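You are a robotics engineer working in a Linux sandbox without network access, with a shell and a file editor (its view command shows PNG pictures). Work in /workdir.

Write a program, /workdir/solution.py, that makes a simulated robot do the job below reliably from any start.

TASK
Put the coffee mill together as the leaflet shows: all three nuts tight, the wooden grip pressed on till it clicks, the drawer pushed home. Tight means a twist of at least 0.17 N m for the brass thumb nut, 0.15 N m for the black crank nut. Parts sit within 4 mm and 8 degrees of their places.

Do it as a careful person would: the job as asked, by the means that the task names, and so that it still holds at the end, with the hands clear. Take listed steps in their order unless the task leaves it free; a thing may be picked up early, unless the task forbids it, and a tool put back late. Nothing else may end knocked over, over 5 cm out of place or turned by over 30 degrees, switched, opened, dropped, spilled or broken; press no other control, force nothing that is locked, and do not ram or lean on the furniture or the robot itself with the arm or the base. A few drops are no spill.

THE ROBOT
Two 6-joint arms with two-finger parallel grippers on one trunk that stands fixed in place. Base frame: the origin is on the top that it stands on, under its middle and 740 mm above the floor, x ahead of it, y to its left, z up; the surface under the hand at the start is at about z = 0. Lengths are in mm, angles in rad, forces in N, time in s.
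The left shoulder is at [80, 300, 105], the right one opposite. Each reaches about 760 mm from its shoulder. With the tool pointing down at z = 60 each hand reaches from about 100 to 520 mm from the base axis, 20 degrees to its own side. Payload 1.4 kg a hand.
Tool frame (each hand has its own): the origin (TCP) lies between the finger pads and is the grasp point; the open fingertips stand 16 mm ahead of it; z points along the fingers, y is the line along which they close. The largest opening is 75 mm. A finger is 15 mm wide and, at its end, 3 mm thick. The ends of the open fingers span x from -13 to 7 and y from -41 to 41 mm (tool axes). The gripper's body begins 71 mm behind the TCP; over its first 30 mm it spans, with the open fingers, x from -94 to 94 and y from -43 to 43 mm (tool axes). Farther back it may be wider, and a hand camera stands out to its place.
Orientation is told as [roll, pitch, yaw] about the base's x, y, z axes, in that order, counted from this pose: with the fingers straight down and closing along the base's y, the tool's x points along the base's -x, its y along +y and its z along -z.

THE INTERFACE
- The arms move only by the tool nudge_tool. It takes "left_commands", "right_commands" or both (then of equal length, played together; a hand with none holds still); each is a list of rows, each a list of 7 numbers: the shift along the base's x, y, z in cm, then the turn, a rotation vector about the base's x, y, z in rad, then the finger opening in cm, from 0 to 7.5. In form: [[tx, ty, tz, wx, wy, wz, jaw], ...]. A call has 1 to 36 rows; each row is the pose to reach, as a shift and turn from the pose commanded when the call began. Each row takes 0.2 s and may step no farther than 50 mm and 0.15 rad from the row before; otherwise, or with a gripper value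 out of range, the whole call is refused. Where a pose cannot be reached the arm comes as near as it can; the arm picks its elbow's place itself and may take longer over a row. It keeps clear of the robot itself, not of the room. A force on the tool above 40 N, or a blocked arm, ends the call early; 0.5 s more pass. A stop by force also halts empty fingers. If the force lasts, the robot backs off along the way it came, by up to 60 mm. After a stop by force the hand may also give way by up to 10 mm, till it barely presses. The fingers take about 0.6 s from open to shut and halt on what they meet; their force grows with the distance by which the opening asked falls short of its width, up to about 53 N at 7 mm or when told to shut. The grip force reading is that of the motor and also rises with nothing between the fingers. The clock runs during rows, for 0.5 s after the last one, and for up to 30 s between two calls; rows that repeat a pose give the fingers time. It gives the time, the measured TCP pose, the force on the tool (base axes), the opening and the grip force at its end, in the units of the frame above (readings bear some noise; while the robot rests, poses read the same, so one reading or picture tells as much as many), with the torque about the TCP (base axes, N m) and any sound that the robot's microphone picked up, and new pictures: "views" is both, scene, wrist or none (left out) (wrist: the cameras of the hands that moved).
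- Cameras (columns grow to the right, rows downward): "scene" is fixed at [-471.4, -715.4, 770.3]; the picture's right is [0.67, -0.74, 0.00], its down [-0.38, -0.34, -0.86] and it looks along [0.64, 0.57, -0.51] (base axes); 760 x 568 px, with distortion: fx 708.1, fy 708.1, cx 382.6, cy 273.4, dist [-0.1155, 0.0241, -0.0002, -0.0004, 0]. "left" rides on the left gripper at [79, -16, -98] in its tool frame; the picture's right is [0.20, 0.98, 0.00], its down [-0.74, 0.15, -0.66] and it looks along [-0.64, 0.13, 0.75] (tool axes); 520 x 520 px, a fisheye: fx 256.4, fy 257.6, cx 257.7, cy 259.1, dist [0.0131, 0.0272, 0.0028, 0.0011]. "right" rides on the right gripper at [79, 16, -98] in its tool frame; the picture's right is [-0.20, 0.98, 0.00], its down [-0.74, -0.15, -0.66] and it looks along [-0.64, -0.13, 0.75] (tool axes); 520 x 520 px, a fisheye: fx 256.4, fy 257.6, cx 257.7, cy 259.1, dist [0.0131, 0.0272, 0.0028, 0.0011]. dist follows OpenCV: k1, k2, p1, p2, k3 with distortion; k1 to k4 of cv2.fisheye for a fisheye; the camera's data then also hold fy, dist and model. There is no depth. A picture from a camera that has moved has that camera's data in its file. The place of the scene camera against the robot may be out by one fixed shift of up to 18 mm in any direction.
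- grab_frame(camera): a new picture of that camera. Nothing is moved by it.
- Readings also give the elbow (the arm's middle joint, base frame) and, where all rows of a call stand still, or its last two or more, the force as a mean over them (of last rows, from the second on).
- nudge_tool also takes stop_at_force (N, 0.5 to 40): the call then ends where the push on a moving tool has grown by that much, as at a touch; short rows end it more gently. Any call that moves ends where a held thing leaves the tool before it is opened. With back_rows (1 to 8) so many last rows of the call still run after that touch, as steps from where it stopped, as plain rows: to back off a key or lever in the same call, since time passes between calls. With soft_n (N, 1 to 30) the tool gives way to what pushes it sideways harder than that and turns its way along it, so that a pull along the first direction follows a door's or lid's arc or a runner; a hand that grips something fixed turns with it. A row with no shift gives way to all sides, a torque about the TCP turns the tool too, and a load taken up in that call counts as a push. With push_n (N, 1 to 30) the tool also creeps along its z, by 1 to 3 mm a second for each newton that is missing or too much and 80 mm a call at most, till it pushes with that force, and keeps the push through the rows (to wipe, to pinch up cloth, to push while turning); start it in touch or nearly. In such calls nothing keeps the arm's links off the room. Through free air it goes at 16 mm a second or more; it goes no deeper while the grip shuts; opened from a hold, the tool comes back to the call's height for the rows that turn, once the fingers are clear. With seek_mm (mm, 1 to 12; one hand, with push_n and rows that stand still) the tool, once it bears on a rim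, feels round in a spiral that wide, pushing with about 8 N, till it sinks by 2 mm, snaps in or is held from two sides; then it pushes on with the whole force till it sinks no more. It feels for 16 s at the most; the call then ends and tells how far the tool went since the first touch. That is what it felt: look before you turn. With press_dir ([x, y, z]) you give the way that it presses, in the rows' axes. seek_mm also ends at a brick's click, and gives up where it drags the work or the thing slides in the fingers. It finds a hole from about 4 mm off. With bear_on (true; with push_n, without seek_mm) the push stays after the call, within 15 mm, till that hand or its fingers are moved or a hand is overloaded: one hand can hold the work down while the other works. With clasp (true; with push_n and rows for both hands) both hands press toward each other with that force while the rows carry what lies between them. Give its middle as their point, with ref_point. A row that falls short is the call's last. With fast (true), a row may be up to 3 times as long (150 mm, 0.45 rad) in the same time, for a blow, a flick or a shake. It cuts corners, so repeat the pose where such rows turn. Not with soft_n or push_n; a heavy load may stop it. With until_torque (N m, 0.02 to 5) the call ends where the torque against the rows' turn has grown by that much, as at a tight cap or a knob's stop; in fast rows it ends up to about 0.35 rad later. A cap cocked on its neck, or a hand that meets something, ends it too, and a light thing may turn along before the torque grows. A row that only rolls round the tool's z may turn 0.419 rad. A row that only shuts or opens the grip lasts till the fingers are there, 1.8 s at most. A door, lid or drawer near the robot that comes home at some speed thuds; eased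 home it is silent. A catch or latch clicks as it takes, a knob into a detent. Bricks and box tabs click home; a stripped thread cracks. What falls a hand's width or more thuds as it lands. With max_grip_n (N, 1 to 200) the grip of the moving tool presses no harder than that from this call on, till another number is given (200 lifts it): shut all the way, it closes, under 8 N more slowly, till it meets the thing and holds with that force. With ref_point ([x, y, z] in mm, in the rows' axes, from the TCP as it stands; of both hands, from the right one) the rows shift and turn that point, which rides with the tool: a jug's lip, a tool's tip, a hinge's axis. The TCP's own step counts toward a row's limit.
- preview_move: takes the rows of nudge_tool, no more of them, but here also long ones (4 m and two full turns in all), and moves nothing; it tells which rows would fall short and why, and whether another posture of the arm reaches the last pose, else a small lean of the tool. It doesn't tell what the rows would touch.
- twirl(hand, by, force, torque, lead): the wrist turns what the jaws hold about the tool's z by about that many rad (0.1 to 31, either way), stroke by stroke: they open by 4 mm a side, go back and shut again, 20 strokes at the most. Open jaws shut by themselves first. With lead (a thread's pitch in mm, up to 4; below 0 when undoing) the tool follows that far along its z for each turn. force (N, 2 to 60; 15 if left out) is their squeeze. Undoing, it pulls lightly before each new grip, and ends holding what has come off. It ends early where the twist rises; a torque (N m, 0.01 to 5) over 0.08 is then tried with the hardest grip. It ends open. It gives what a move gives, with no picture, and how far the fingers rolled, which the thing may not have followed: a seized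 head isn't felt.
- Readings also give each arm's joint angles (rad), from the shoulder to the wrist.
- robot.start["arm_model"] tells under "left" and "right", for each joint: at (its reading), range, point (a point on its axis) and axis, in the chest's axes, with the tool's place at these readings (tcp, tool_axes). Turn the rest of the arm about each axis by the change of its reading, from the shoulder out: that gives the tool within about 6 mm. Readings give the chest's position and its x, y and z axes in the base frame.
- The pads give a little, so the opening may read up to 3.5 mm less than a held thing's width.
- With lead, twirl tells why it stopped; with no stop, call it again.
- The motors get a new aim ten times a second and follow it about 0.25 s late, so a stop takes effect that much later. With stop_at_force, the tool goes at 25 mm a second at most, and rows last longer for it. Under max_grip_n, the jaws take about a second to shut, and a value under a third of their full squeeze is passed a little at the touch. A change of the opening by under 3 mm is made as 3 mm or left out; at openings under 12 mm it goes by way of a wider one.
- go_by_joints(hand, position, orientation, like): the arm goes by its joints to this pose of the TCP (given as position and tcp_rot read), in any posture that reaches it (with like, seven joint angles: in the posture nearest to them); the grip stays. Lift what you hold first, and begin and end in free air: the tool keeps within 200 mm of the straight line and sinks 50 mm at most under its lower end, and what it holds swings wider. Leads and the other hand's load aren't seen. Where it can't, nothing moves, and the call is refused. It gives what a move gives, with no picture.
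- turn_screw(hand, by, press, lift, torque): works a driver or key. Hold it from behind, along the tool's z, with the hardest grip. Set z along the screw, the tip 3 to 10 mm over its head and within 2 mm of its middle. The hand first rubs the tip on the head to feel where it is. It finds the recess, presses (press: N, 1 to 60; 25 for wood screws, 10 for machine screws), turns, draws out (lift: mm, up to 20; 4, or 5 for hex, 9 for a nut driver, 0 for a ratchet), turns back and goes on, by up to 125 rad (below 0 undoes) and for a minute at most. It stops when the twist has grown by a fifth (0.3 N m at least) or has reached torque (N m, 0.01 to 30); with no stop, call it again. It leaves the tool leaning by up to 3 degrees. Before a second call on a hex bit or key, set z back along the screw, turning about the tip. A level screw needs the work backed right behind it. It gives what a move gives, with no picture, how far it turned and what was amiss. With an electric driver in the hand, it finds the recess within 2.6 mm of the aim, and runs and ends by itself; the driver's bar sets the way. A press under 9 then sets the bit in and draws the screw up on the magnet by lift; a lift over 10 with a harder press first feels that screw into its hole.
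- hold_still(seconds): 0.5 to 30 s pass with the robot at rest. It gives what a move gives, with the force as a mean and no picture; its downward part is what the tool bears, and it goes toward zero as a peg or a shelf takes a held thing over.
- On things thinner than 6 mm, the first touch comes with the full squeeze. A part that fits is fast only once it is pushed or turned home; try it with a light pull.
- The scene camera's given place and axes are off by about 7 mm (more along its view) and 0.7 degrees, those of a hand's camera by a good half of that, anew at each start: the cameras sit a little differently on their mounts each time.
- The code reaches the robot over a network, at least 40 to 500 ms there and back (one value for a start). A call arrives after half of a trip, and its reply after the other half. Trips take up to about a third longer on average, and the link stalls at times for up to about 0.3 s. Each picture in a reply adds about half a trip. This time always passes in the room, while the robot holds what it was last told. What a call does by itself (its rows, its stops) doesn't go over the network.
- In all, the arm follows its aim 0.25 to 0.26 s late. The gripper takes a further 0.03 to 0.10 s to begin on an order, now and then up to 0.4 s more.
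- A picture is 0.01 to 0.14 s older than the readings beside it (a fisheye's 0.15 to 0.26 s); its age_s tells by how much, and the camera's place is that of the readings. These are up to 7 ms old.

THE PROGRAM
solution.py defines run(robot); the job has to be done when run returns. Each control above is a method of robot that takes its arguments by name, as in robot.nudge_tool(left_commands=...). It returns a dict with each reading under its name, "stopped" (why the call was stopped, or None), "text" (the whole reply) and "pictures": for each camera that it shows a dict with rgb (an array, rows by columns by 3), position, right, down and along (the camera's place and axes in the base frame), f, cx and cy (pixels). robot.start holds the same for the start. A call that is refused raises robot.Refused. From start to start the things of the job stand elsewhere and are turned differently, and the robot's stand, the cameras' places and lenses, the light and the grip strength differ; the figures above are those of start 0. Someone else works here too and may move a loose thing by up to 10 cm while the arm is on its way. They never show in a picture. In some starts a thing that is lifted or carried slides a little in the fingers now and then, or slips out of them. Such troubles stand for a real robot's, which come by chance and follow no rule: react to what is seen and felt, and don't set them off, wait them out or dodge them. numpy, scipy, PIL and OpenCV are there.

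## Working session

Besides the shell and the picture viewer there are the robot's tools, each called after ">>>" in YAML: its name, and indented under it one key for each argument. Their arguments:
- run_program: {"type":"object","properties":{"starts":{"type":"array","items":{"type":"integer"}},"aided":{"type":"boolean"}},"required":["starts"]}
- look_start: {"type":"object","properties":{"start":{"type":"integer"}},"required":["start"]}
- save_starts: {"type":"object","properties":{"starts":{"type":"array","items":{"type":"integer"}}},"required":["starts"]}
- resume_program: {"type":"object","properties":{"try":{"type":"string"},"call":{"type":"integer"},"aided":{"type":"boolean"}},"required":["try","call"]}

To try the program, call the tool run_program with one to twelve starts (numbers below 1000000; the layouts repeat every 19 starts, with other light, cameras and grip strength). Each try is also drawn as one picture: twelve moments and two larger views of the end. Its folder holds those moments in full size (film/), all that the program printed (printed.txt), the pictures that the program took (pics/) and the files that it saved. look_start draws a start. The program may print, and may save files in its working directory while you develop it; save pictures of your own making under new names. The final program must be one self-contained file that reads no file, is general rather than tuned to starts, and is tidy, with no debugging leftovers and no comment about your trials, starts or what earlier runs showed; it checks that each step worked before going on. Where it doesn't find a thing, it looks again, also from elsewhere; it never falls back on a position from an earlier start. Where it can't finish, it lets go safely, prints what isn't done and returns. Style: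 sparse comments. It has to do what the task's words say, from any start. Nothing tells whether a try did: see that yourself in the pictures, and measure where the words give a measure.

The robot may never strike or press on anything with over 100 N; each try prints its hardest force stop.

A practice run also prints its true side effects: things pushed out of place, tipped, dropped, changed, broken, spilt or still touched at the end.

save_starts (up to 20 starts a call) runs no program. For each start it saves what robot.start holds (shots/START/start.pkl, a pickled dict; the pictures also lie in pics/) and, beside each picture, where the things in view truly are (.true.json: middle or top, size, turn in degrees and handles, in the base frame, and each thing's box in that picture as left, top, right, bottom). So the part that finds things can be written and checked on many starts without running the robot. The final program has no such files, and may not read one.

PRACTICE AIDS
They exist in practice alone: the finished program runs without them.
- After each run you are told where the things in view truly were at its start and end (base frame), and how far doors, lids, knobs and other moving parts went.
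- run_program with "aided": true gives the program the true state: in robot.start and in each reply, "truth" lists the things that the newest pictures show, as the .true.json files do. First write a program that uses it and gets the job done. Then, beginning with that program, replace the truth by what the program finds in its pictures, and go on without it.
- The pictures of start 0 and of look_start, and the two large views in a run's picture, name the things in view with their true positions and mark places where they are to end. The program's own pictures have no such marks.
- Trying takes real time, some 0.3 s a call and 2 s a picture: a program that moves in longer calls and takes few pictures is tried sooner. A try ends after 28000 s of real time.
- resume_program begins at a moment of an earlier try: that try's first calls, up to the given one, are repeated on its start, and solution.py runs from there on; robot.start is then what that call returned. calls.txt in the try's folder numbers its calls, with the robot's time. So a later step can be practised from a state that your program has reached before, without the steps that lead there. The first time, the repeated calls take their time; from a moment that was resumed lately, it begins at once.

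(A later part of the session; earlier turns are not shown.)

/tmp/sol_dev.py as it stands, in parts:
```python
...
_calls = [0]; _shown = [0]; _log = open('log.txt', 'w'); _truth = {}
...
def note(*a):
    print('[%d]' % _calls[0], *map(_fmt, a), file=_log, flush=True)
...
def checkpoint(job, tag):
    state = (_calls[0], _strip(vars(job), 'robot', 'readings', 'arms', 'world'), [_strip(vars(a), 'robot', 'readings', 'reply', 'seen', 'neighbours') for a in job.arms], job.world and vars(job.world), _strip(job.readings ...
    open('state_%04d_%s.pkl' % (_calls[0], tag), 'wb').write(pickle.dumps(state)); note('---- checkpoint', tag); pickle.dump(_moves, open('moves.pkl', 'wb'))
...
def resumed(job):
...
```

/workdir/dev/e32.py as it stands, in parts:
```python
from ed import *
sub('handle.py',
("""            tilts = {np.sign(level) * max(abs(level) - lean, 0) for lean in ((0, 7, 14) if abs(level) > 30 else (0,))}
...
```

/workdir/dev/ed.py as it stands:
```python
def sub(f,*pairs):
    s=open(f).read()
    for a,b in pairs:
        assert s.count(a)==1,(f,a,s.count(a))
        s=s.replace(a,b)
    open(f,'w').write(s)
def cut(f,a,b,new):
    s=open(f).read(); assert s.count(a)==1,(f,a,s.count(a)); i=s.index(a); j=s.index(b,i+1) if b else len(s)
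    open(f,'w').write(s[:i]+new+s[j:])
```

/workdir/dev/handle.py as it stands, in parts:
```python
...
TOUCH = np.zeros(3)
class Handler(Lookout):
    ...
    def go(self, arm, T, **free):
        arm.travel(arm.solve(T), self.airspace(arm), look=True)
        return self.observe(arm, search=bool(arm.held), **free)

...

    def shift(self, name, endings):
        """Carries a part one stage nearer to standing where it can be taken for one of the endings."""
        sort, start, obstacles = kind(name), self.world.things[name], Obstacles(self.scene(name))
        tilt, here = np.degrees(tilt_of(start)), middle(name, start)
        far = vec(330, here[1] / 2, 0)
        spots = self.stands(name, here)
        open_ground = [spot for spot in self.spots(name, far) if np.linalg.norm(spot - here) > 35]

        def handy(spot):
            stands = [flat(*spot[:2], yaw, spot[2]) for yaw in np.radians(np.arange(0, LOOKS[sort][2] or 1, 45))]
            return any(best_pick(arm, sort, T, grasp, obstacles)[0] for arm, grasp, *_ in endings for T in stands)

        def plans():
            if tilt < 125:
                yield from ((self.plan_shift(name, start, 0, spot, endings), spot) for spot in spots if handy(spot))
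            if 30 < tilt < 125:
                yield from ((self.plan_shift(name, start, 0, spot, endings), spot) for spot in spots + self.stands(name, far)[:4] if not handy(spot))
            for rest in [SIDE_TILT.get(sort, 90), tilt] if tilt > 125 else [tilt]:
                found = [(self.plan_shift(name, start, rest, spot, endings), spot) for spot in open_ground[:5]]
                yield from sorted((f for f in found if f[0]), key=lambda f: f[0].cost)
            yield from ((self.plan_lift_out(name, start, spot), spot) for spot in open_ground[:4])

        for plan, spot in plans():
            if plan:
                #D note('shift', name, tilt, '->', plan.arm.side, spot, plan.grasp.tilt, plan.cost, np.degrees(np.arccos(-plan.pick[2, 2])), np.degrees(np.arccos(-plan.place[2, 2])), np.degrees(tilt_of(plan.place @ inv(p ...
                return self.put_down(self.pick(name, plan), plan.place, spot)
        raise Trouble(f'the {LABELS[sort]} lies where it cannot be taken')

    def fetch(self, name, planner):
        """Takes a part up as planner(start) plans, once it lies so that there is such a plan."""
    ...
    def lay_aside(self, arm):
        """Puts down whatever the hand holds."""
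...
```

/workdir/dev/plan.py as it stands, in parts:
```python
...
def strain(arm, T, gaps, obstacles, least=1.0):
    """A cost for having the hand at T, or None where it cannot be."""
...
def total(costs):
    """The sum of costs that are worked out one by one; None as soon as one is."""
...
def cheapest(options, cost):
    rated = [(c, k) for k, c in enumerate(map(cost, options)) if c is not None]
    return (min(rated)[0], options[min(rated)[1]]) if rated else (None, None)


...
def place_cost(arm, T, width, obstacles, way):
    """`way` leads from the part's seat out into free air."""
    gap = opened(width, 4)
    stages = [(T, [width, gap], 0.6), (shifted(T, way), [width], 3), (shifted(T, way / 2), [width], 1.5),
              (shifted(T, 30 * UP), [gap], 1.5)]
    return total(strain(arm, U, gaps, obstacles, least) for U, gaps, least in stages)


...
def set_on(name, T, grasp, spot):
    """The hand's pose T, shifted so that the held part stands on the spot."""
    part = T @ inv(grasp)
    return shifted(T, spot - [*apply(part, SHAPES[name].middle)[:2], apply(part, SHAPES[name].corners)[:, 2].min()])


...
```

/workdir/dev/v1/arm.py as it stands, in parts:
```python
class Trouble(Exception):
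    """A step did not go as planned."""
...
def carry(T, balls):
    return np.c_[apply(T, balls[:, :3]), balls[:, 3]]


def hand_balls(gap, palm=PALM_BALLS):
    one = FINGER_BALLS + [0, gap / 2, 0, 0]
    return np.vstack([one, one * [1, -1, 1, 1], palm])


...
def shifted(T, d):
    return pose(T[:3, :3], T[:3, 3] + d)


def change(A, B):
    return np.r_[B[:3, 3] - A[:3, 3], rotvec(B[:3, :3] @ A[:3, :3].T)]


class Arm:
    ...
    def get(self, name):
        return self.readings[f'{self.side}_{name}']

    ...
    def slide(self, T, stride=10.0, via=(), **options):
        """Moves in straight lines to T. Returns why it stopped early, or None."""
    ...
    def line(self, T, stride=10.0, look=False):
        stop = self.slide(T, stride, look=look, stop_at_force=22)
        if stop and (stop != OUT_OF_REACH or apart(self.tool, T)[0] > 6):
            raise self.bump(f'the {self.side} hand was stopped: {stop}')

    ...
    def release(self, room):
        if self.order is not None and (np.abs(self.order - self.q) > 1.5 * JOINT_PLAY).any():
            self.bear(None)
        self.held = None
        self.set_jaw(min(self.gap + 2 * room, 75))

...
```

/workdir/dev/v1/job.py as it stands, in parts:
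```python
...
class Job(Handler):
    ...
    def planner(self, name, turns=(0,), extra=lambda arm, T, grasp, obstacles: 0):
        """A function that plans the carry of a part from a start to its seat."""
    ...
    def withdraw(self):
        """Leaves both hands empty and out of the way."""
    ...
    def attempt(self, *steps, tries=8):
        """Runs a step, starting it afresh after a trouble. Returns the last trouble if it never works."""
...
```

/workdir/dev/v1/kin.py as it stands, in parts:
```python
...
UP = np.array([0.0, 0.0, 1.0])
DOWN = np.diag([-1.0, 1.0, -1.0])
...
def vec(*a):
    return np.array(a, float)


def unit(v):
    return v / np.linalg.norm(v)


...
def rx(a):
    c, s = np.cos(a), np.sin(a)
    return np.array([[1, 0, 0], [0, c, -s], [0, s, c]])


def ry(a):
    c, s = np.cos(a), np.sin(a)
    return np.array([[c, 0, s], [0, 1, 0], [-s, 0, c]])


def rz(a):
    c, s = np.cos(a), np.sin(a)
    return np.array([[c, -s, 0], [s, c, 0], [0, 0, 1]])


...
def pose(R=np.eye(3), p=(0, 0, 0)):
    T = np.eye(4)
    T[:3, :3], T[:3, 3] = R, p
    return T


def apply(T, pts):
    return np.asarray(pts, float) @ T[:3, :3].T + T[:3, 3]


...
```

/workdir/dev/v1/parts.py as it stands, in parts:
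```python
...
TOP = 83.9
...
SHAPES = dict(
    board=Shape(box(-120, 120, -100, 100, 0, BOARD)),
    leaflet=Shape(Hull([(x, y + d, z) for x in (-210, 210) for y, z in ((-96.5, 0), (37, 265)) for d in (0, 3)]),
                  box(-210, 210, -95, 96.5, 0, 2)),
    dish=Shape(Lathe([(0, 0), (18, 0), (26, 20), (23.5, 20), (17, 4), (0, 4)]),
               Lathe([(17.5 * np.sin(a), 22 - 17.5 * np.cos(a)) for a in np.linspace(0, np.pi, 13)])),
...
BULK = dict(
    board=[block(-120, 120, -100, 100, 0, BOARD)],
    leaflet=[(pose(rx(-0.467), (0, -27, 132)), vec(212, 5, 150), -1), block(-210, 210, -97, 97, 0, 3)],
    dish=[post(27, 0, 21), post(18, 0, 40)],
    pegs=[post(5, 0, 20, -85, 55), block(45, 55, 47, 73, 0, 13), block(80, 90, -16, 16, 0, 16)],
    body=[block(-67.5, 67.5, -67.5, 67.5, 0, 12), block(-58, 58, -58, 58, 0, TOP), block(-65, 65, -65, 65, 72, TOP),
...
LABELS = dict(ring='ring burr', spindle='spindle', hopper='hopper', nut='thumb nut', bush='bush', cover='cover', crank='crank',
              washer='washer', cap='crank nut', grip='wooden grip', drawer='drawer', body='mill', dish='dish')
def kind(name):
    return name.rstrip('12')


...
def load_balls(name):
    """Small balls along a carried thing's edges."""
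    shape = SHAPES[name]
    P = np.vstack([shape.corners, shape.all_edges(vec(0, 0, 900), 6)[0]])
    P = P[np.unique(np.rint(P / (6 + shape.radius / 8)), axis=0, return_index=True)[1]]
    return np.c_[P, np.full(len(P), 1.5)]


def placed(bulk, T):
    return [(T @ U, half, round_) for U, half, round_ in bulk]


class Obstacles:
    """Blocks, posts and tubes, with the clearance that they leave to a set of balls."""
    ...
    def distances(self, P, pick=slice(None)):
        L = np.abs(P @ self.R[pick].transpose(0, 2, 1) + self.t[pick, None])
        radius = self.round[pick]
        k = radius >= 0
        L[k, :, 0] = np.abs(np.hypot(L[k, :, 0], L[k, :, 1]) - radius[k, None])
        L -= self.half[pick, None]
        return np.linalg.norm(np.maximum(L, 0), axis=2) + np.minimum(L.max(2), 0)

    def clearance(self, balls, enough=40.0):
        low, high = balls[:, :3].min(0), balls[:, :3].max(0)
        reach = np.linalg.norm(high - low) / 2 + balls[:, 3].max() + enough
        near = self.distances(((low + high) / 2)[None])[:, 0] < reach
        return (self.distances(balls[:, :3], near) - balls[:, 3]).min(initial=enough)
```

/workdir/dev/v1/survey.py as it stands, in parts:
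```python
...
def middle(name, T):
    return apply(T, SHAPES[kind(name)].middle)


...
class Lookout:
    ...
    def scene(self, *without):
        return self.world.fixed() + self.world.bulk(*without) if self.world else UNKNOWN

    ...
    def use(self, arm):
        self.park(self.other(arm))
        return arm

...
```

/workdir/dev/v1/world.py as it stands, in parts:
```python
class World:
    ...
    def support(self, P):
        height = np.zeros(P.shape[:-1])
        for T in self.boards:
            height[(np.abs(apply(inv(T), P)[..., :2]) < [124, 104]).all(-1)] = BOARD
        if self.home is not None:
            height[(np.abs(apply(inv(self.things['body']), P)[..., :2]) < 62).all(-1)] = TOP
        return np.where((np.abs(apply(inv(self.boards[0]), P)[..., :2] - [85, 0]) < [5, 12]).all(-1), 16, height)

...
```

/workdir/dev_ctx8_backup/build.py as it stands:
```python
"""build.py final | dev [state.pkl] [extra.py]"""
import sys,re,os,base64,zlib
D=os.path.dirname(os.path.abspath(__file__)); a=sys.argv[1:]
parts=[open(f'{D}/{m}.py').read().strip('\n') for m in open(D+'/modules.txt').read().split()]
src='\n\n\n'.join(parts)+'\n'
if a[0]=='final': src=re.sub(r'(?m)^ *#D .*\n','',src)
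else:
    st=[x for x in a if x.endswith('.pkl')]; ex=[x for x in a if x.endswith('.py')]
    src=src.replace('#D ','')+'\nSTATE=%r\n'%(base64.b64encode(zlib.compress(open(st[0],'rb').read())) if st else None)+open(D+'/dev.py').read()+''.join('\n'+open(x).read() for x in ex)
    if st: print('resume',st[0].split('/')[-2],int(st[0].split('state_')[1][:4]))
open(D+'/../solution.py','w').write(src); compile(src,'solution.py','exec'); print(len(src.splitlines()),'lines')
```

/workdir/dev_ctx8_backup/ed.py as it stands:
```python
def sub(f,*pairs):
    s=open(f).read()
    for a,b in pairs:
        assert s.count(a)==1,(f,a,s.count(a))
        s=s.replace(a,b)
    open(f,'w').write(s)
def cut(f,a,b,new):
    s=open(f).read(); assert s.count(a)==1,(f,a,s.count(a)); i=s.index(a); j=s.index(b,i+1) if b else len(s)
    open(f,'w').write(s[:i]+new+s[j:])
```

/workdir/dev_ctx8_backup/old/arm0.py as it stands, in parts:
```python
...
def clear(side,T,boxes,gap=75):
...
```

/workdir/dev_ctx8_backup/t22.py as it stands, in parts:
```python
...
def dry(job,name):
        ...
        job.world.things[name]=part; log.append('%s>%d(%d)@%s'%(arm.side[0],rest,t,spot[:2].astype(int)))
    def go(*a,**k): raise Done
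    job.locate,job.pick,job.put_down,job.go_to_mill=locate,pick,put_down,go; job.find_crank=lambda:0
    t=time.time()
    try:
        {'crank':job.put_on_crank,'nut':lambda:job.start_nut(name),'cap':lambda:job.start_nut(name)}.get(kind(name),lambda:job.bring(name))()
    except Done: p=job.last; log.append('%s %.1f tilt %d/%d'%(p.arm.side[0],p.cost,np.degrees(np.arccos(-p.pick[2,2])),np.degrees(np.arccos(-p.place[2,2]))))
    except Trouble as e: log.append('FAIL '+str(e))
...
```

```bash
cd /workdir/dev; cat > e33.py <<'E'
from ed import *
sub('handle.py',
("""    def shift(self, name, endings):
""",'''    def plan_nudge(self, name, start):
        """A hand, its pose and its way for a push with shut fingertips that leaves a part more in the open."""
        world, centre, tips = self.world, middle(name, start), hand_balls(0)
        balls, part = carry(start, load_balls(kind(name))), Obstacles(placed(BULK[kind(name)], start))
        obstacles, others = Obstacles(self.scene(name)), Obstacles(self.scene(name)[3:])
        ground, tight = world.support(balls[:, :3]).max(), min(others.clearance(balls), 3) - 1.5

        def is_free(way):
            stages = [balls + [*way * share, 0] for share in (0.15, 0.35, 0.65, 1)]
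            return all(others.clearance(P) > tight and world.support(P[:, :3]).max() <= ground for P in stages)

        def behind(R, way):
            P = tips[:, :3] @ R.T
            low = np.argmin(P[:, 2] - tips[:, 3])
            T = pose(R, vec(*centre[:2], ground + tips[low, 3]) - P[low])
            while part.clearance(carry(T, tips), 6) < 6:
                T = shifted(T, -3 * unit(way))
            return T

        def cost(option):
            arm, T, way = option
            stages = [4 * UP, way / 2 + 4 * UP, way + 4 * UP, 40 * UP, way + 40 * UP]
            return total(strain(arm, shifted(T, by), [0], obstacles, 2) for by in stages)

        frames = [rz(yaw) @ ry(-tilt) @ rx(lean) @ DOWN for yaw in np.arange(12) * np.pi / 6 for tilt in (0, 0.35, 0.7)
                  for lean in (0, 0.4, -0.4, 0.75, -0.75)]
        ways = [rz(angle)[:, 0] * far for angle in np.arange(16) * np.pi / 8 for far in (40, 70, 100)]
        ways = sorted(filter(is_free, ways), key=lambda way: np.linalg.norm(way) / 5 - others.clearance(balls + [*way, 0], 55))
        for way in ways * int(ground < TOP):
            poses = [behind(R, way) for R in frames]
            _, best = cheapest([(arm, T, way) for arm in self.arms for T in poses], cost)
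            if best:
                return best
        return None

    def nudge(self, name, arm, T, way):
        #D note('nudge', name, arm.side, way, np.degrees(np.arccos(-T[2, 2])), T[2, 1])
        self.use(arm).jaw = 0
        self.go(arm, shifted(T, 40 * UP))
        arm.line(shifted(T, 9 * UP), 8)
        arm.slide(shifted(T, (-1 if name == 'washer' else 2.5) * UP), 2, push=TOUCH, stop_at_force=13)
        start = arm.tool
        arm.slide(shifted(start, way), 5, push=TOUCH, stop_at_force=18)
        gone = change(start, arm.tool)[:3] * [1, 1, 0]
        #D note('   nudged', change(T, start), gone, arm.reply['stopped'], arm.get('contact_force'))
        self.world.things[name] = shifted(self.world.things[name], 0.7 * gone)
        arm.line(shifted(arm.tool, 40 * UP - 4 * unit(way)), 8)

    def shift(self, name, endings):
'''),
("""        raise Trouble(f'the {LABELS[sort]} lies where it cannot be taken')
""","""        push = self.plan_nudge(name, start)
        if not push:
            raise Trouble(f'the {LABELS[sort]} lies where it cannot be taken')
        return self.nudge(name, *push)
"""))
sub('t22.py',("    def go(*a,**k): raise Done\n","""    def go(*a,**k): raise Done
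    def nudge(n,arm,T,way):
        U=shifted(job.world.things[n],way*.85); U=shifted(U,UP*(job.world.support(middle(n,U)[None])[0]-apply(U,SHAPES[kind(n)].corners)[:,2].min())); job.world.things[n]=U
        log.append('nudge %s%s t%d'%(arm.side[0],way[:2].astype(int),np.degrees(np.arccos(-T[2,2]))))
    job.nudge=nudge
"""))
E
./py e33.py
(timeout 400 ./py t56.py washer 0 16 0 > /tmp/d1.txt 2>&1;  timeout 400 ./py t56.py nut2 0 0 >> /tmp/d1.txt 2>&1 ) & timeout 400 ./py t56.py spindle 0 7 9 17 > /tmp/d2.txt 2>&1; wait; cat /tmp/d1.txt /tmp/d2.txt | cut -c1-230
```

```text
16 washer 0 0 [305  29] 0 | nudge r[100   0] t46 r>0(0)@[ 288 -196] r 3.3 tilt 29/29 45s
0 washer 0 0 [269 -60] 0 | nudge l[ 36 -15] t46 nudge r[100   0] t46 r>0(0)@[ 255 -135] r>0(0)@[ 195 -150] r>0(0)@[ 255 -135] r>0(0)@[ 195 -150] r>0(0)@[ 255 -135] FAIL the washer could not be stood up 161s
0 nut2 0 180 [270 -57] -31 | FAIL the thumb nut lies where it cannot be taken 47s
7 spindle 0 97 [310 257] 168 | nudge l[70  0] t22 nudge l[40  0] t30 l>97(97)@[165 -32] l 8.5 tilt 41/54 28s
9 spindle 0 97 [266 210] 179 | nudge l[-40   0] t0 FAIL the spindle lies where it cannot be taken 32s
17 spindle 0 97 [213 175] 5 | nudge l[-70   0] t22 l>97(97)@[375  20] r 9.0 tilt 37/59 25s
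```

```bash
cd /workdir/dev; md5sum ../solution.py final_v1.py; grep -n "def plan_nudge\|def nudge\|LAST_RESORT" *.py | grep -v "^e3\|^final"; pgrep -fa "t56" | head
```

```text
6f16718e98e779eb3516a537609bddc4  ../solution.py
6f16718e98e779eb3516a537609bddc4  final_v1.py
handle.py:146:    def plan_nudge(self, name, start):
handle.py:181:    def nudge(self, name, arm, T, way):
plan.py:16:LAST_RESORT = dict(washer=[OFF_THE_GROUND], spindle=[
plan.py:23:    found, own = list(LAST_RESORT.get(name, [])), Obstacles(BULK[name])
smoke.py:10:    def nudge_tool(s,**kw):
t22.py:14:    def nudge(n,arm,T,way):
```

```bash
cd /workdir/dev; cat > e34.py <<'E'
from ed import *
sub('handle.py',("for far in (40, 70, 100)]","for far in (22, 40, 70, 100)]"))
E
./py e34.py
cat > x6.py <<'E'
def _run(robot):
    job = resumed(Job(robot)); job.step = 0
    job.attempt(job.survey); job.attempt(job.put_on, 'ring')
    w = job.world; r = np.random.default_rng(int(w.home[0, 3] * 100))
    def misplace(name):
        plan = job.fetch(name, job.planner(name)); arm = plan.arm; ob = Obstacles(job.scene())
        for _ in range(400):
            if name == 'spindle': p = (w.cup[:3, 3] + (w.home[:3, 3] - w.cup[:3, 3]) * r.random() * .6 + r.normal(size=3) * 30) * [1, 1, 0] + 35 * UP
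            else: p = apply(w.things['body'] @ pose(rz(r.integers(4) * np.pi / 2)), (r.uniform(-40, 40), r.uniform(84, 94), r.uniform(40, 95)))
            if Obstacles(job.scene()[3:]).distances((p * [1, 1, 0] + 10 * UP)[None]).min() < (35 if name == 'spindle' else 15): continue
            _, T = cheapest([set_on(kind(name), pose(rz(y)) @ arm.grasp, arm.grasp, p) for y in np.arange(18) * np.pi / 9], lambda T: place_cost(arm, T, arm.gap, ob, 45 * UP))
            if T is not None: break
        job.go(arm, shifted(T, 45 * UP)); arm.line(T); arm.release(7); arm.line(shifted(T, 45 * UP))
        w.things[name] = shifted(T @ inv(arm.grasp), (w.support(p[None])[0] - p[2]) * UP); note('MISPLACED', name, p)
    def take(name):
        plan = job.fetch(name, job.planner(name)); job.lay_aside(plan.arm)
    out = []
    for name in ('spindle', 'washer', ('nut1', 'cap', 'bush', 'grip')[r.integers(4)]):
        note('===== misplace', name); job.attempt(misplace, name); _troubles.clear()
        note('===== recover', name); job.step = 2; checkpoint(job, 'step' + name); n = _calls[0]
        try: t = job.attempt(*((job.put_on, name) if name == 'spindle' else (take, name)), tries=4)
        except Trouble as e: t = e
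        out.append((name, str(t or 'ok'), _calls[0] - n, list(_troubles))); _troubles.clear(); job.withdraw()
    print(out)
E
python build.py dev x6.py
```

```text
3021 lines
```

>>> run_program:
  starts: [16,7,9,3,11,14]
  aided: true

```text
start 16: the program ran to its end; ended at 950 s after 250 calls; force stops 0; side effects: none; picture: runs/056_start16/film.png
truly, at the start (base frame, mm): coffee mill body middle [260.0, 120.0, 49.0], turned -90.0 degrees; ring burr middle [204.0, 277.0, 16.0], turned 94.0 degrees; burr spindle middle [235.0, 350.0, 64.0], turned -91.0 degrees; copper hopper middle [359.0, 280.0, 34.0], turned -135.0 degrees; spindle bush middle [361.0, -16.0, 17.0], turned -171.0 degrees; hopper cover middle [277.0, -60.0, 15.0], turned -90.0 degrees; mill crank middle [325.0, -171.0, 23.0], turned -83.0 degrees; brass washer middle [280.0, -195.0, 18.0], turned -90.0 degrees; grounds drawer middle [260.0, 427.0, 31.0], turned -91.0 degrees; brass thumb nut middle [163.0, -53.0, 12.0], turned 87.0 degrees; brass thumb nut middle [257.0, 6.0, 18.0], turned 151.0 degrees; black crank nut middle [275.0, -151.0, 20.0], turned -27.0 degrees; wooden crank grip middle [146.0, 66.0, 13.0], turned -47.0 degrees; table football ball middle [347.0, -291.0, 22.0], turned 89.0 degrees; small ball dish middle [347.0, -291.0, 10.0], turned -91.0 degrees; burr board middle [285.0, 354.0, 17.0], turned -91.0 degrees
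truly, at the end (base frame, mm): coffee mill body middle [260.0, 120.0, 49.0], turned -90.0 degrees; ring burr middle [260.0, 120.0, 92.0], turned 116.0 degrees; burr spindle middle [260.0, 120.0, 118.0], turned -166.0 degrees; copper hopper middle [359.0, 280.0, 34.0], turned -135.0 degrees; spindle bush middle [361.0, -16.0, 17.0], turned -171.0 degrees; hopper cover middle [277.0, -60.0, 15.0], turned -90.0 degrees; mill crank middle [325.0, -171.0, 23.0], turned -83.0 degrees; grounds drawer middle [260.0, 427.0, 31.0], turned -91.0 degrees; brass thumb nut middle [163.0, -53.0, 12.0], turned 87.0 degrees; brass thumb nut middle [257.0, 6.0, 18.0], turned 151.0 degrees; black crank nut middle [215.0, 262.0, 20.0], turned 3.0 degrees; wooden crank grip middle [146.0, 66.0, 13.0], turned -47.0 degrees; red-striped towel middle [346.0, 571.0, 20.0], its own corners [[441.0, 648.0, 2.0], [374.0, 563.0, 1.0], [283.0, 493.0, 1.0], [299.0, 680.0, 1.0]], 24% lying open; burr board middle [285.0, 354.0, 17.0], turned -91.0 degrees; table football ball middle [347.0, -291.0, 22.0], turned 89.0 degrees; small ball dish middle [347.0, -291.0, 10.0], turned -91.0 degrees
[('spindle', 'ok', 18, []), ('washer', 'the washer was not found', 141, ['114 the washer was not found', '149 the washer was not found', '184 the washer was not found', '221 the washer was not found']), ('cap', 'ok', 16, [])]
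250 calls; []

start 7: the program ran to its end; ended at 672 s after 174 calls; force stops 0; side effects: none; picture: runs/056_start7/film.png
truly, at the start (base frame, mm): coffee mill body middle [310.0, 170.0, 49.0], turned -90.0 degrees; ring burr middle [295.0, 276.0, 15.0], turned 8.0 degrees; burr spindle middle [280.0, 395.0, 64.0], turned -90.0 degrees; copper hopper middle [426.0, 363.0, 34.0], turned -86.0 degrees; spindle bush middle [295.0, 85.0, 12.0], turned 180.0 degrees; hopper cover middle [327.0, -10.0, 15.0], turned -90.0 degrees; mill crank middle [390.0, -77.0, 23.0], turned -90.0 degrees; brass washer middle [330.0, -145.0, 18.0], turned -90.0 degrees; grounds drawer middle [304.0, 472.0, 31.0], turned -90.0 degrees; brass thumb nut middle [256.0, -96.0, 18.0], turned -160.0 degrees; brass thumb nut middle [268.0, 6.0, 18.0], turned -83.0 degrees; black crank nut middle [243.0, 69.0, 12.0], turned -166.0 degrees; wooden crank grip middle [265.0, -150.0, 26.0], turned -90.0 degrees; table football ball middle [487.0, -219.0, 22.0], turned 125.0 degrees; small ball dish middle [487.0, -219.0, 10.0], turned -55.0 degrees; burr board middle [330.0, 400.0, 17.0], turned -90.0 degrees
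truly, at the end (base frame, mm): coffee mill body middle [310.0, 170.0, 49.0], turned -90.0 degrees; ring burr middle [311.0, 169.0, 92.0], turned -2.0 degrees; burr spindle middle [310.0, 170.0, 118.0], turned 89.0 degrees; copper hopper middle [426.0, 363.0, 34.0], turned -86.0 degrees; spindle bush middle [295.0, 85.0, 12.0], turned 180.0 degrees; hopper cover middle [327.0, -10.0, 15.0], turned -90.0 degrees; mill crank middle [390.0, -77.0, 23.0], turned -90.0 degrees; brass washer middle [331.0, -143.0, 18.0], turned -74.0 degrees; grounds drawer middle [304.0, 472.0, 31.0], turned -90.0 degrees; brass thumb nut middle [256.0, -96.0, 18.0], turned -160.0 degrees; brass thumb nut middle [147.0, 118.0, 10.0], turned -169.0 degrees; black crank nut middle [243.0, 69.0, 12.0], turned -166.0 degrees; wooden crank grip middle [265.0, -150.0, 26.0], turned -90.0 degrees; burr board middle [330.0, 400.0, 17.0], turned -90.0 degrees; red-striped towel middle [396.0, 621.0, 20.0], its own corners [[491.0, 698.0, 2.0], [424.0, 613.0, 1.0], [333.0, 543.0, 1.0], [349.0, 730.0, 1.0]], 24% lying open; teal t-shirt middle [157.0, -810.0, 32.0], its own corners (two of the hem, then the upper outer ends) [[-6.0, -788.0, 10.0], [54.0, -775.0, 58.0], [122.0, -748.0, 64.0], [56.0, -736.0, 29.0]], the middle of its top edge [142.0, -720.0, 60.0], 18% lying open
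[('spindle', 'ok', 44, ['68 the left hand was stopped: stopped in row 1 (left hand): the']), ('washer', 'ok', 42, []), ('nut1', 'ok', 11, [])]
174 calls; []

start 9: the program ran to its end; ended at 1774 s after 387 calls; force stops 0; side effects: none; picture: runs/056_start9/film.png
truly, at the start (base frame, mm): coffee mill body middle [209.0, 121.0, 49.0], turned -92.0 degrees; ring burr middle [148.0, 247.0, 16.0], turned 61.0 degrees; burr spindle middle [180.0, 345.0, 64.0], turned -90.0 degrees; copper hopper middle [280.0, 256.0, 34.0], turned 169.0 degrees; spindle bush middle [290.0, 18.0, 9.0], turned 140.0 degrees; hopper cover middle [212.0, -14.0, 15.0], turned -110.0 degrees; mill crank middle [317.0, -176.0, 19.0], turned -150.0 degrees; brass washer middle [230.0, -195.0, 18.0], turned -90.0 degrees; grounds drawer middle [204.0, 422.0, 31.0], turned -90.0 degrees; brass thumb nut middle [129.0, 19.0, 10.0], turned -44.0 degrees; brass thumb nut middle [165.0, -85.0, 18.0], turned -90.0 degrees; black crank nut middle [328.0, -35.0, 20.0], turned 171.0 degrees; wooden crank grip middle [166.0, -129.0, 21.0], turned 4.0 degrees; table football ball middle [269.0, -328.0, 22.0], turned 65.0 degrees; small ball dish middle [269.0, -328.0, 10.0], turned -115.0 degrees; burr board middle [230.0, 350.0, 17.0], turned -90.0 degrees
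truly, at the end (base frame, mm): coffee mill body middle [209.0, 120.0, 49.0], turned -91.0 degrees; ring burr middle [208.0, 121.0, 92.0], turned 102.0 degrees; burr spindle middle [109.0, 201.0, 9.0], turned -57.0 degrees; copper hopper middle [278.0, 255.0, 34.0], turned 168.0 degrees; spindle bush middle [396.0, 431.0, 9.0], turned -119.0 degrees; hopper cover middle [212.0, -14.0, 15.0], turned -110.0 degrees; mill crank middle [317.0, -176.0, 19.0], turned -150.0 degrees; brass washer middle [237.0, -199.0, 18.0], turned 111.0 degrees; grounds drawer middle [202.0, 421.0, 31.0], turned -90.0 degrees; black crank nut middle [328.0, -35.0, 20.0], turned 171.0 degrees; red-striped towel middle [296.0, 571.0, 20.0], its own corners [[391.0, 648.0, 2.0], [324.0, 563.0, 1.0], [233.0, 493.0, 1.0], [249.0, 680.0, 1.0]], 24% lying open; table football ball middle [269.0, -328.0, 22.0], turned 65.0 degrees; burr board middle [228.0, 349.0, 17.0], turned -90.0 degrees; small ball dish middle [269.0, -328.0, 10.0], turned -115.0 degrees
[('spindle', 'the spindle could not be stood up', 141, ['57 the spindle lies where it cannot be taken', '101 the spindle could not be stood up', '146 the spindle could not be stood up', '191 the spindle could not be stood up']), ('washer', 'ok', 156, ['303 the washer could not be stood up']), ('bush', 'ok', 13, [])]
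387 calls; []

start 3: the program ran to its end; ended at 501 s after 153 calls; force stops 0; side effects: none; picture: runs/056_start3/film.png
truly, at the start (base frame, mm): coffee mill body middle [269.0, 71.0, 49.0], turned -93.0 degrees; ring burr middle [225.0, 187.0, 16.0], turned 28.0 degrees; burr spindle middle [230.0, 295.0, 64.0], turned -90.0 degrees; copper hopper middle [360.0, 247.0, 34.0], turned 150.0 degrees; spindle bush middle [185.0, -182.0, 17.0], turned -90.0 degrees; hopper cover middle [277.0, -110.0, 15.0], turned -90.0 degrees; mill crank middle [340.0, -177.0, 23.0], turned -90.0 degrees; brass washer middle [280.0, -245.0, 18.0], turned -90.0 degrees; grounds drawer middle [172.0, 389.0, 30.0], turned 175.0 degrees; brass thumb nut middle [342.0, -51.0, 18.0], turned -25.0 degrees; brass thumb nut middle [227.0, -184.0, 18.0], turned 37.0 degrees; black crank nut middle [282.0, -46.0, 20.0], turned -9.0 degrees; wooden crank grip middle [406.0, -174.0, 13.0], turned -83.0 degrees; table football ball middle [354.0, -357.0, 22.0], turned 106.0 degrees; small ball dish middle [354.0, -357.0, 10.0], turned -74.0 degrees; burr board middle [280.0, 300.0, 17.0], turned -90.0 degrees
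truly, at the end (base frame, mm): coffee mill body middle [269.0, 71.0, 49.0], turned -93.0 degrees; ring burr middle [269.0, 71.0, 92.0], turned 54.0 degrees; burr spindle middle [269.0, 72.0, 118.0], turned 19.0 degrees; copper hopper middle [360.0, 247.0, 34.0], turned 150.0 degrees; spindle bush middle [185.0, -182.0, 17.0], turned -90.0 degrees; brass washer middle [278.0, -245.0, 18.0], turned 113.0 degrees; grounds drawer middle [172.0, 389.0, 30.0], turned 175.0 degrees; brass thumb nut middle [227.0, -184.0, 18.0], turned 37.0 degrees; black crank nut middle [423.0, 374.0, 12.0], turned 35.0 degrees; red-striped towel middle [345.0, 520.0, 17.0], its own corners [[443.0, 596.0, 2.0], [373.0, 513.0, 1.0], [275.0, 443.0, 1.0], [299.0, 630.0, 1.0]], 25% lying open; table football ball middle [354.0, -357.0, 22.0], turned 106.0 degrees; small ball dish middle [354.0, -357.0, 10.0], turned -74.0 degrees; burr board middle [280.0, 300.0, 17.0], turned -90.0 degrees; crank board middle [280.0, -160.0, 10.0], turned -90.0 degrees
[('spindle', 'ok', 30, []), ('washer', 'ok', 30, []), ('cap', 'ok', 13, [])]
153 calls; []

start 11: the program ran to its end; ended at 521 s after 153 calls; force stops 0; side effects: none; picture: runs/056_start11/film.png
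truly, at the start (base frame, mm): coffee mill body middle [301.0, 63.0, 49.0], turned -176.0 degrees; ring burr middle [269.0, 184.0, 16.0], turned -27.0 degrees; burr spindle middle [230.0, 295.0, 64.0], turned -90.0 degrees; copper hopper middle [435.0, 304.0, 26.0], turned -118.0 degrees; spindle bush middle [323.0, -96.0, 17.0], turned 2.0 degrees; hopper cover middle [205.0, -70.0, 15.0], turned 37.0 degrees; mill crank middle [346.0, -177.0, 23.0], turned -90.0 degrees; brass washer middle [286.0, -245.0, 18.0], turned -90.0 degrees; grounds drawer middle [254.0, 372.0, 31.0], turned -90.0 degrees; brass thumb nut middle [282.0, -49.0, 18.0], turned 131.0 degrees; brass thumb nut middle [305.0, -174.0, 18.0], turned 33.0 degrees; black crank nut middle [384.0, -189.0, 20.0], turned 85.0 degrees; wooden crank grip middle [241.0, -255.0, 21.0], turned -92.0 degrees; table football ball middle [347.0, -358.0, 22.0], turned 117.0 degrees; small ball dish middle [347.0, -358.0, 10.0], turned -63.0 degrees; burr board middle [280.0, 300.0, 17.0], turned -90.0 degrees
truly, at the end (base frame, mm): coffee mill body middle [301.0, 63.0, 49.0], turned -176.0 degrees; ring burr middle [300.0, 64.0, 92.0], turned -78.0 degrees; burr spindle middle [301.0, 63.0, 118.0], turned 26.0 degrees; copper hopper middle [435.0, 304.0, 26.0], turned -118.0 degrees; spindle bush middle [323.0, -96.0, 17.0], turned 2.0 degrees; hopper cover middle [205.0, -70.0, 15.0], turned 37.0 degrees; mill crank middle [347.0, -177.0, 23.0], turned -90.0 degrees; brass washer middle [288.0, -245.0, 18.0], turned -172.0 degrees; grounds drawer middle [306.0, 332.0, 31.0], turned -80.0 degrees; brass thumb nut middle [282.0, -49.0, 18.0], turned 131.0 degrees; brass thumb nut middle [306.0, -174.0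, 18.0], turned 33.0 degrees; black crank nut middle [300.0, 230.0, 20.0], turned 180.0 degrees; wooden crank grip middle [241.0, -255.0, 21.0], turned -92.0 degrees; red-striped towel middle [346.0, 521.0, 20.0], its own corners [[441.0, 598.0, 2.0], [374.0, 513.0, 1.0], [283.0, 443.0, 1.0], [299.0, 630.0, 1.0]], 24% lying open; table football ball middle [347.0, -358.0, 22.0], turned 117.0 degrees; small ball dish middle [347.0, -358.0, 10.0], turned -63.0 degrees
[('spindle', 'ok', 30, []), ('washer', 'ok', 30, []), ('cap', 'ok', 16, [])]
153 calls; []

start 14: the program ran to its end; ended at 572 s after 156 calls; force stops 0; side effects: none; picture: runs/056_start14/film.png
truly, at the start (base frame, mm): coffee mill body middle [259.0, 75.0, 49.0], turned -84.0 degrees; ring burr middle [187.0, 241.0, 16.0], turned -86.0 degrees; burr spindle middle [234.0, 295.0, 64.0], turned -89.0 degrees; copper hopper middle [401.0, 228.0, 31.0], turned -88.0 degrees; spindle bush middle [375.0, -66.0, 17.0], turned -177.0 degrees; hopper cover middle [277.0, -110.0, 15.0], turned -90.0 degrees; mill crank middle [340.0, -177.0, 23.0], turned -90.0 degrees; brass washer middle [280.0, -245.0, 18.0], turned -90.0 degrees; grounds drawer middle [256.0, 373.0, 31.0], turned -89.0 degrees; brass thumb nut middle [218.0, -95.0, 18.0], turned 28.0 degrees; brass thumb nut middle [424.0, -175.0, 10.0], turned 26.0 degrees; black crank nut middle [130.0, -197.0, 12.0], turned 100.0 degrees; table football ball middle [392.0, -347.0, 22.0], turned 60.0 degrees; small ball dish middle [392.0, -347.0, 10.0], turned -120.0 degrees; burr board middle [284.0, 301.0, 17.0], turned -89.0 degrees; crank board middle [280.0, -160.0, 10.0], turned -90.0 degrees
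truly, at the end (base frame, mm): coffee mill body middle [259.0, 75.0, 49.0], turned -84.0 degrees; ring burr middle [259.0, 75.0, 92.0], turned -67.0 degrees; burr spindle middle [259.0, 75.0, 118.0], turned -172.0 degrees; copper hopper middle [401.0, 228.0, 31.0], turned -88.0 degrees; spindle bush middle [375.0, -66.0, 17.0], turned -177.0 degrees; hopper cover middle [277.0, -110.0, 15.0], turned -90.0 degrees; mill crank middle [340.0, -177.0, 23.0], turned -90.0 degrees; brass washer middle [279.0, -245.0, 18.0], turned -69.0 degrees; grounds drawer middle [256.0, 373.0, 31.0], turned -89.0 degrees; brass thumb nut middle [218.0, -95.0, 18.0], turned 28.0 degrees; brass thumb nut middle [424.0, -175.0, 10.0], turned 26.0 degrees; black crank nut middle [209.0, -189.0, 20.0], turned 75.0 degrees; wooden crank grip middle [143.0, -283.0, 13.0], turned 137.0 degrees; red-striped towel middle [346.0, 521.0, 20.0], its own corners [[441.0, 598.0, 2.0], [374.0, 513.0, 1.0], [283.0, 443.0, 1.0], [299.0, 630.0, 1.0]], 24% lying open; table football ball middle [392.0, -347.0, 22.0], turned 60.0 degrees; small ball dish middle [392.0, -347.0, 10.0], turned -120.0 degrees
[('spindle', 'ok', 15, []), ('washer', 'ok', 32, []), ('cap', 'ok', 15, [])]
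156 calls; []
```

```bash
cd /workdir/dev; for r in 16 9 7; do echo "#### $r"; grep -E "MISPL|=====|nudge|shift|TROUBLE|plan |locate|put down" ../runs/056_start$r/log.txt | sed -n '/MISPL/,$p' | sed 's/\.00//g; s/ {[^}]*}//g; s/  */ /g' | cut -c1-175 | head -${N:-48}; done
```

```text
#### 16
[49] MISPLACED spindle [277.15 265.78 35. ]
[49] ===== recover spindle
[50] locate spindle [(0 0.57 3.60 3.60)] [([268 266 64] [8 119] -135 0)]
[50] plan spindle left 1.56 19.74 20 [-1.81 0. 71.6 ]
[70] ===== misplace washer
[71] locate washer [(0 0.53 2.56 2.56)] [([280 -195 18] [16 19] -90 0)]
[71] plan washer right 2.84 29.70 30 [-3.48 0. 10.13]
[80] MISPLACED washer [360.57 116.87 78.79]
[80] ===== recover washer
[82] locate washer NOT SEEN []
[83] locate washer NOT SEEN []
[84] locate washer NOT SEEN []
[105] locate washer NOT SEEN 0.19
[106] locate washer NOT SEEN 0.23
[107] locate washer NOT SEEN 0.20
[109] locate washer NOT SEEN 0.08
[110] locate washer NOT SEEN 0.11
[111] locate washer NOT SEEN 0.10
[112] locate washer NOT SEEN 0.21
[113] locate washer NOT SEEN 0.33
[114] locate washer NOT SEEN 0.20
[114] TROUBLE the washer was not found
[117] locate washer NOT SEEN []
[118] locate washer NOT SEEN []
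[119] locate washer NOT SEEN []
[140] locate washer NOT SEEN []
[141] locate washer NOT SEEN []
[142] locate washer NOT SEEN []
[144] locate washer NOT SEEN 0.21
[145] locate washer NOT SEEN 0.23
[146] locate washer NOT SEEN 0.24
[147] locate washer NOT SEEN 0.06
[148] locate washer NOT SEEN 0.07
[149] locate washer NOT SEEN 0.06
[149] TROUBLE the washer was not found
[152] locate washer NOT SEEN []
[153] locate washer NOT SEEN []
[154] locate washer NOT SEEN []
[175] locate washer NOT SEEN 0.21
[176] locate washer NOT SEEN 0.26
[177] locate washer NOT SEEN 0.18
[179] locate washer NOT SEEN 0.11
[180] locate washer NOT SEEN 0.07
[181] locate washer NOT SEEN 0.08
[182] locate washer NOT SEEN 0.20
[183] locate washer NOT SEEN 0.24
[184] locate washer NOT SEEN 0.24
[184] TROUBLE the washer was not found
#### 9
[50] MISPLACED spindle [176.55 228.51 35. ]
[50] ===== recover spindle
[51] locate spindle [(97 0.47 3.14 3.14)] [([109 201 9] [-15 34] -57 97)]
[51] nudge spindle left [-15.56 -15.56 0. ] 30.09 -0.37
[55] nudged [-0.79 0.07 1.92][-0. 0.1 0.1] [-6.39 -5.27 0. ] stopped in row 5 (left hand): the force on the tool changed by as much as was asked; the commanded pose now lies o
[57] locate spindle [(97 0.49 3.32 3.32)] [([109 201 9] [-15 34] -57 97)]
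[57] TROUBLE the spindle lies where it cannot be taken
[60] locate spindle [(97 0.56 4.12 4.12)] [([109 201 9] [-15 34] -57 97)]
[60] nudge spindle left [-15.56 -15.56 0. ] 30.09 -0.37
[64] nudged [-1.63 0.34 2.87][0.1 0.7 0. ] [-7.6 -6.3 0. ] stopped in row 5 (left hand): the force on the tool changed by as much as was asked; the commanded pose now lies on 
[66] locate spindle [(97 0.52 3.76 3.76)] [([109 201 9] [-15 34] -57 97)]
[66] nudge spindle left [-15.56 -15.56 0. ] 30.09 -0.37
[70] nudged [-0.86 -0.48 2.92][-0.2 0.5 -0.1] [-6.34 -5.09 0. ] stopped in row 5 (left hand): the force on the tool changed by as much as was asked; the commanded pose now lie
[72] locate spindle [(97 0.53 3.83 3.83)] [([109 201 9] [-15 34] -57 97)]
[72] nudge spindle left [-15.56 -15.56 0. ] 30.09 -0.37
[76] nudged [-0.97 0.12 3.22][-0.1 0.2 0. ] [-7.78 -5.92 0. ] stopped in row 5 (left hand): the force on the tool changed by as much as was asked; the commanded pose now lies 
[78] locate spindle [(97 0.54 4.02 4.02)] [([109 201 9] [-15 34] -57 97)]
[78] nudge spindle left [-15.56 -15.56 0. ] 30.09 -0.37
[82] nudged [-0.92 0.17 2.22][ 0.1 0.2 -0.2] [-7.9 -5.75 0. ] stopped in row 5 (left hand): the force on the tool changed by as much as was asked; the commanded pose now lies 
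[84] locate spindle [(97 0.54 3.99 3.99)] [([109 201 9] [-15 34] -57 97)]
[84] nudge spindle left [-15.56 -15.56 0. ] 30.09 -0.37
[88] nudged [-1.02 0.03 2.44][ 0.2 0.3 -0.1] [-8.43 -6.03 0. ] stopped in row 5 (left hand): the force on the tool changed by as much as was asked; the commanded pose now lies
[90] locate spindle [(97 0.55 4.06 4.06)] [([109 201 9] [-15 34] -57 97)]
[90] nudge spindle left [-15.56 -15.56 0. ] 30.09 -0.37
[94] nudged [-1.11 0.31 2.57][ 0.3 0.4 -0.2] [-7.46 -5.35 0. ] stopped in row 5 (left hand): the force on the tool changed by as much as was asked; the commanded pose now lies
[96] locate spindle [(97 0.53 3.79 3.79)] [([109 201 9] [-15 34] -57 97)]
[96] nudge spindle left [-15.56 -15.56 0. ] 30.09 -0.37
[100] nudged [-1.44 0.34 2.52][-0. 0.6 0.1] [-6.43 -4.41 0. ] stopped in row 5 (left hand): the force on the tool changed by as much as was asked; the commanded pose now lies 
[101] TROUBLE the spindle could not be stood up
[105] locate spindle [(97 0.58 4.45 4.45)] [([109 201 9] [-15 34] -57 97)]
[105] nudge spindle left [-15.56 -15.56 0. ] 30.09 -0.37
[109] nudged [-2.7 -0.11 2.78][-0. 0.8 -0. ] [-6.85 -4.68 0. ] stopped in row 5 (left hand): the force on the tool changed by as much as was asked; the commanded pose now lies
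[111] locate spindle [(97 0.56 4.21 4.21)] [([109 201 9] [-15 34] -57 97)]
[111] nudge spindle left [-15.56 -15.56 0. ] 30.09 -0.37
[115] nudged [-1.41 0.16 2.18][0.1 0.6 0. ] [-5.56 -3.69 0. ] stopped in row 5 (left hand): the force on the tool changed by as much as was asked; the commanded pose now lies 
[117] locate spindle [(97 0.56 4.18 4.18)] [([109 201 9] [-15 34] -57 97)]
[117] nudge spindle left [-15.56 -15.56 0. ] 30.09 -0.37
[121] nudged [-0.7 0.63 2.43][ 0.1 0.4 -0.2] [-9.48 -6.6 0. ] stopped in row 5 (left hand): the force on the tool changed by as much as was asked; the commanded pose now lies 
[123] locate spindle [(97 0.52 3.76 3.76)] [([109 201 9] [-15 34] -57 97)]
[123] nudge spindle left [-15.56 -15.56 0. ] 30.09 -0.37
[127] nudged [-0.36 0.46 2.04][ 0. 0.2 -0.4] [-8.19 -6.83 0. ] stopped in row 5 (left hand): the force on the tool changed by as much as was asked; the commanded pose now lies
[129] locate spindle [(97 0.52 3.90 3.90)] [([109 201 9] [-15 34] -57 97)]
[129] nudge spindle left [-15.56 -15.56 0. ] 30.09 -0.37
[133] nudged [-1.03 0.33 2.46][ 0.1 0.5 -0.3] [-9.52 -7.04 0. ] stopped in row 5 (left hand): the force on the tool changed by as much as was asked; the commanded pose now lie
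[135] locate spindle [(97 0.53 3.96 3.96)] [([109 201 9] [-15 34] -57 97)]
[135] nudge spindle left [-15.56 -15.56 0. ] 30.09 -0.37
[139] nudged [-1.6 0.54 2.85][ 0.2 0.5 -0.2] [-9.74 -6.77 0. ] stopped in row 5 (left hand): the force on the tool changed by as much as was asked; the commanded pose now lies
[141] locate spindle [(97 0.52 3.79 3.79)] [([109 201 9] [-15 34] -57 97)]
#### 7
[48] MISPLACED spindle [310.2 315.22 35. ]
[48] ===== recover spindle
[49] locate spindle [(97 0.61 4.49 4.49)] [([247 311 16] [-11 43] -79 99)]
[49] shift spindle 98.24 -> left [165. -32.18 0. ] -105 6.69 6.76 6.76 98.24
[57] put down spindle [-2.59 2.1 6.37][ 0.4 0.2 -0.2] 96.65
[61] locate spindle NOT SEEN 0.28
[62] locate spindle [(97 0.43 2.63 2.63)] [([161 -28 9] [-16 34] -167 97)]
[62] plan spindle left 4.64 47.92 50 [ 5.16 0. 74.29]
[68] TROUBLE the left hand was stopped: stopped in row 1 (left hand): the force on the tool changed by as much as was asked; the commanded pose now lies on the row's line, as 
[73] locate spindle NOT SEEN 0.33
[74] locate spindle [(97 0.39 1.91 1.91)] [([161 -28 9] [-16 34] -167 97)]
[74] plan spindle left 8.48 41.76 55 [ 9.09 0. 64.81]
[96] ===== misplace washer
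[97] locate washer [(0 0.57 2.94 2.94)] [([330 -145 18] [16 19] -90 0)]
[97] plan washer right 3.05 39.36 40 [-4.27 0. 9.76]
[109] MISPLACED washer [224.23 158.66 53.75]
[109] ===== recover washer
[112] locate washer [(0 0.66 3.20 3.20)] [([223 164 2] [0 3] -71 0)]
[112] shift washer 0.49 -> left [150. 102.82 0. ] 0 17.68 0.49 0 0
[120] put down washer [0.31 0.6 1.43][ 0.3 -0.1 0.2] 1.23
[124] locate washer [(0 0.58 2.95 2.95)] [([149 106 2] [0 3] 31 0)]
[124] shift washer 1.02 -> right [ 334.51 -147.18 16. ] 0 10.84 1.02 0 0
[136] put down washer [-1.92 1.43 0.52][ 0.7 0.3 -0.2] 2.35
[140] locate washer [(0 0.59 3.06 3.06)] [([330 -143 18] [16 19] -96 0)]
[140] plan washer right 3.22 40.36 40 [-4.27 0. 9.76]
[149] put down washer [2.32 0.54 0.41][ 0.3 -0.7 0. ] 0.50
[152] ===== misplace nut1
[153] locate nut1 [(0 0.49 2.37 2.37) (54 0.38 1.27 1.27) (90 0.30 0.76 0.76) (180 0.26 0.54 0.54)] [([256 -96 18] [8 27] -160 0) ([268 6 18] [8 27] -83 0)]
[153] plan nut1 left 1.69 9.76 10 [-1.42 0. 17.81]
[162] MISPLACED nut1 [224.9 166.97 87.58]
[162] ===== recover nut1
[163] locate nut1 [(0 0.52 2.09 2.09) (54 0.34 1.07 1.07) (180 0.32 0.97 0.97) (90 0.24 0.33 0.33)] [([256 -96 18] [8 27] -160 0) ([223 170 10] [0 19] -67 0)]
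[163] plan nut1 left 3.71 38.81 40 [-4.27 0. 20.86]
[171] put down nut1 [ 0.68 -1.22 1.41][-0.4 0.2 -0. ] 0.47
```

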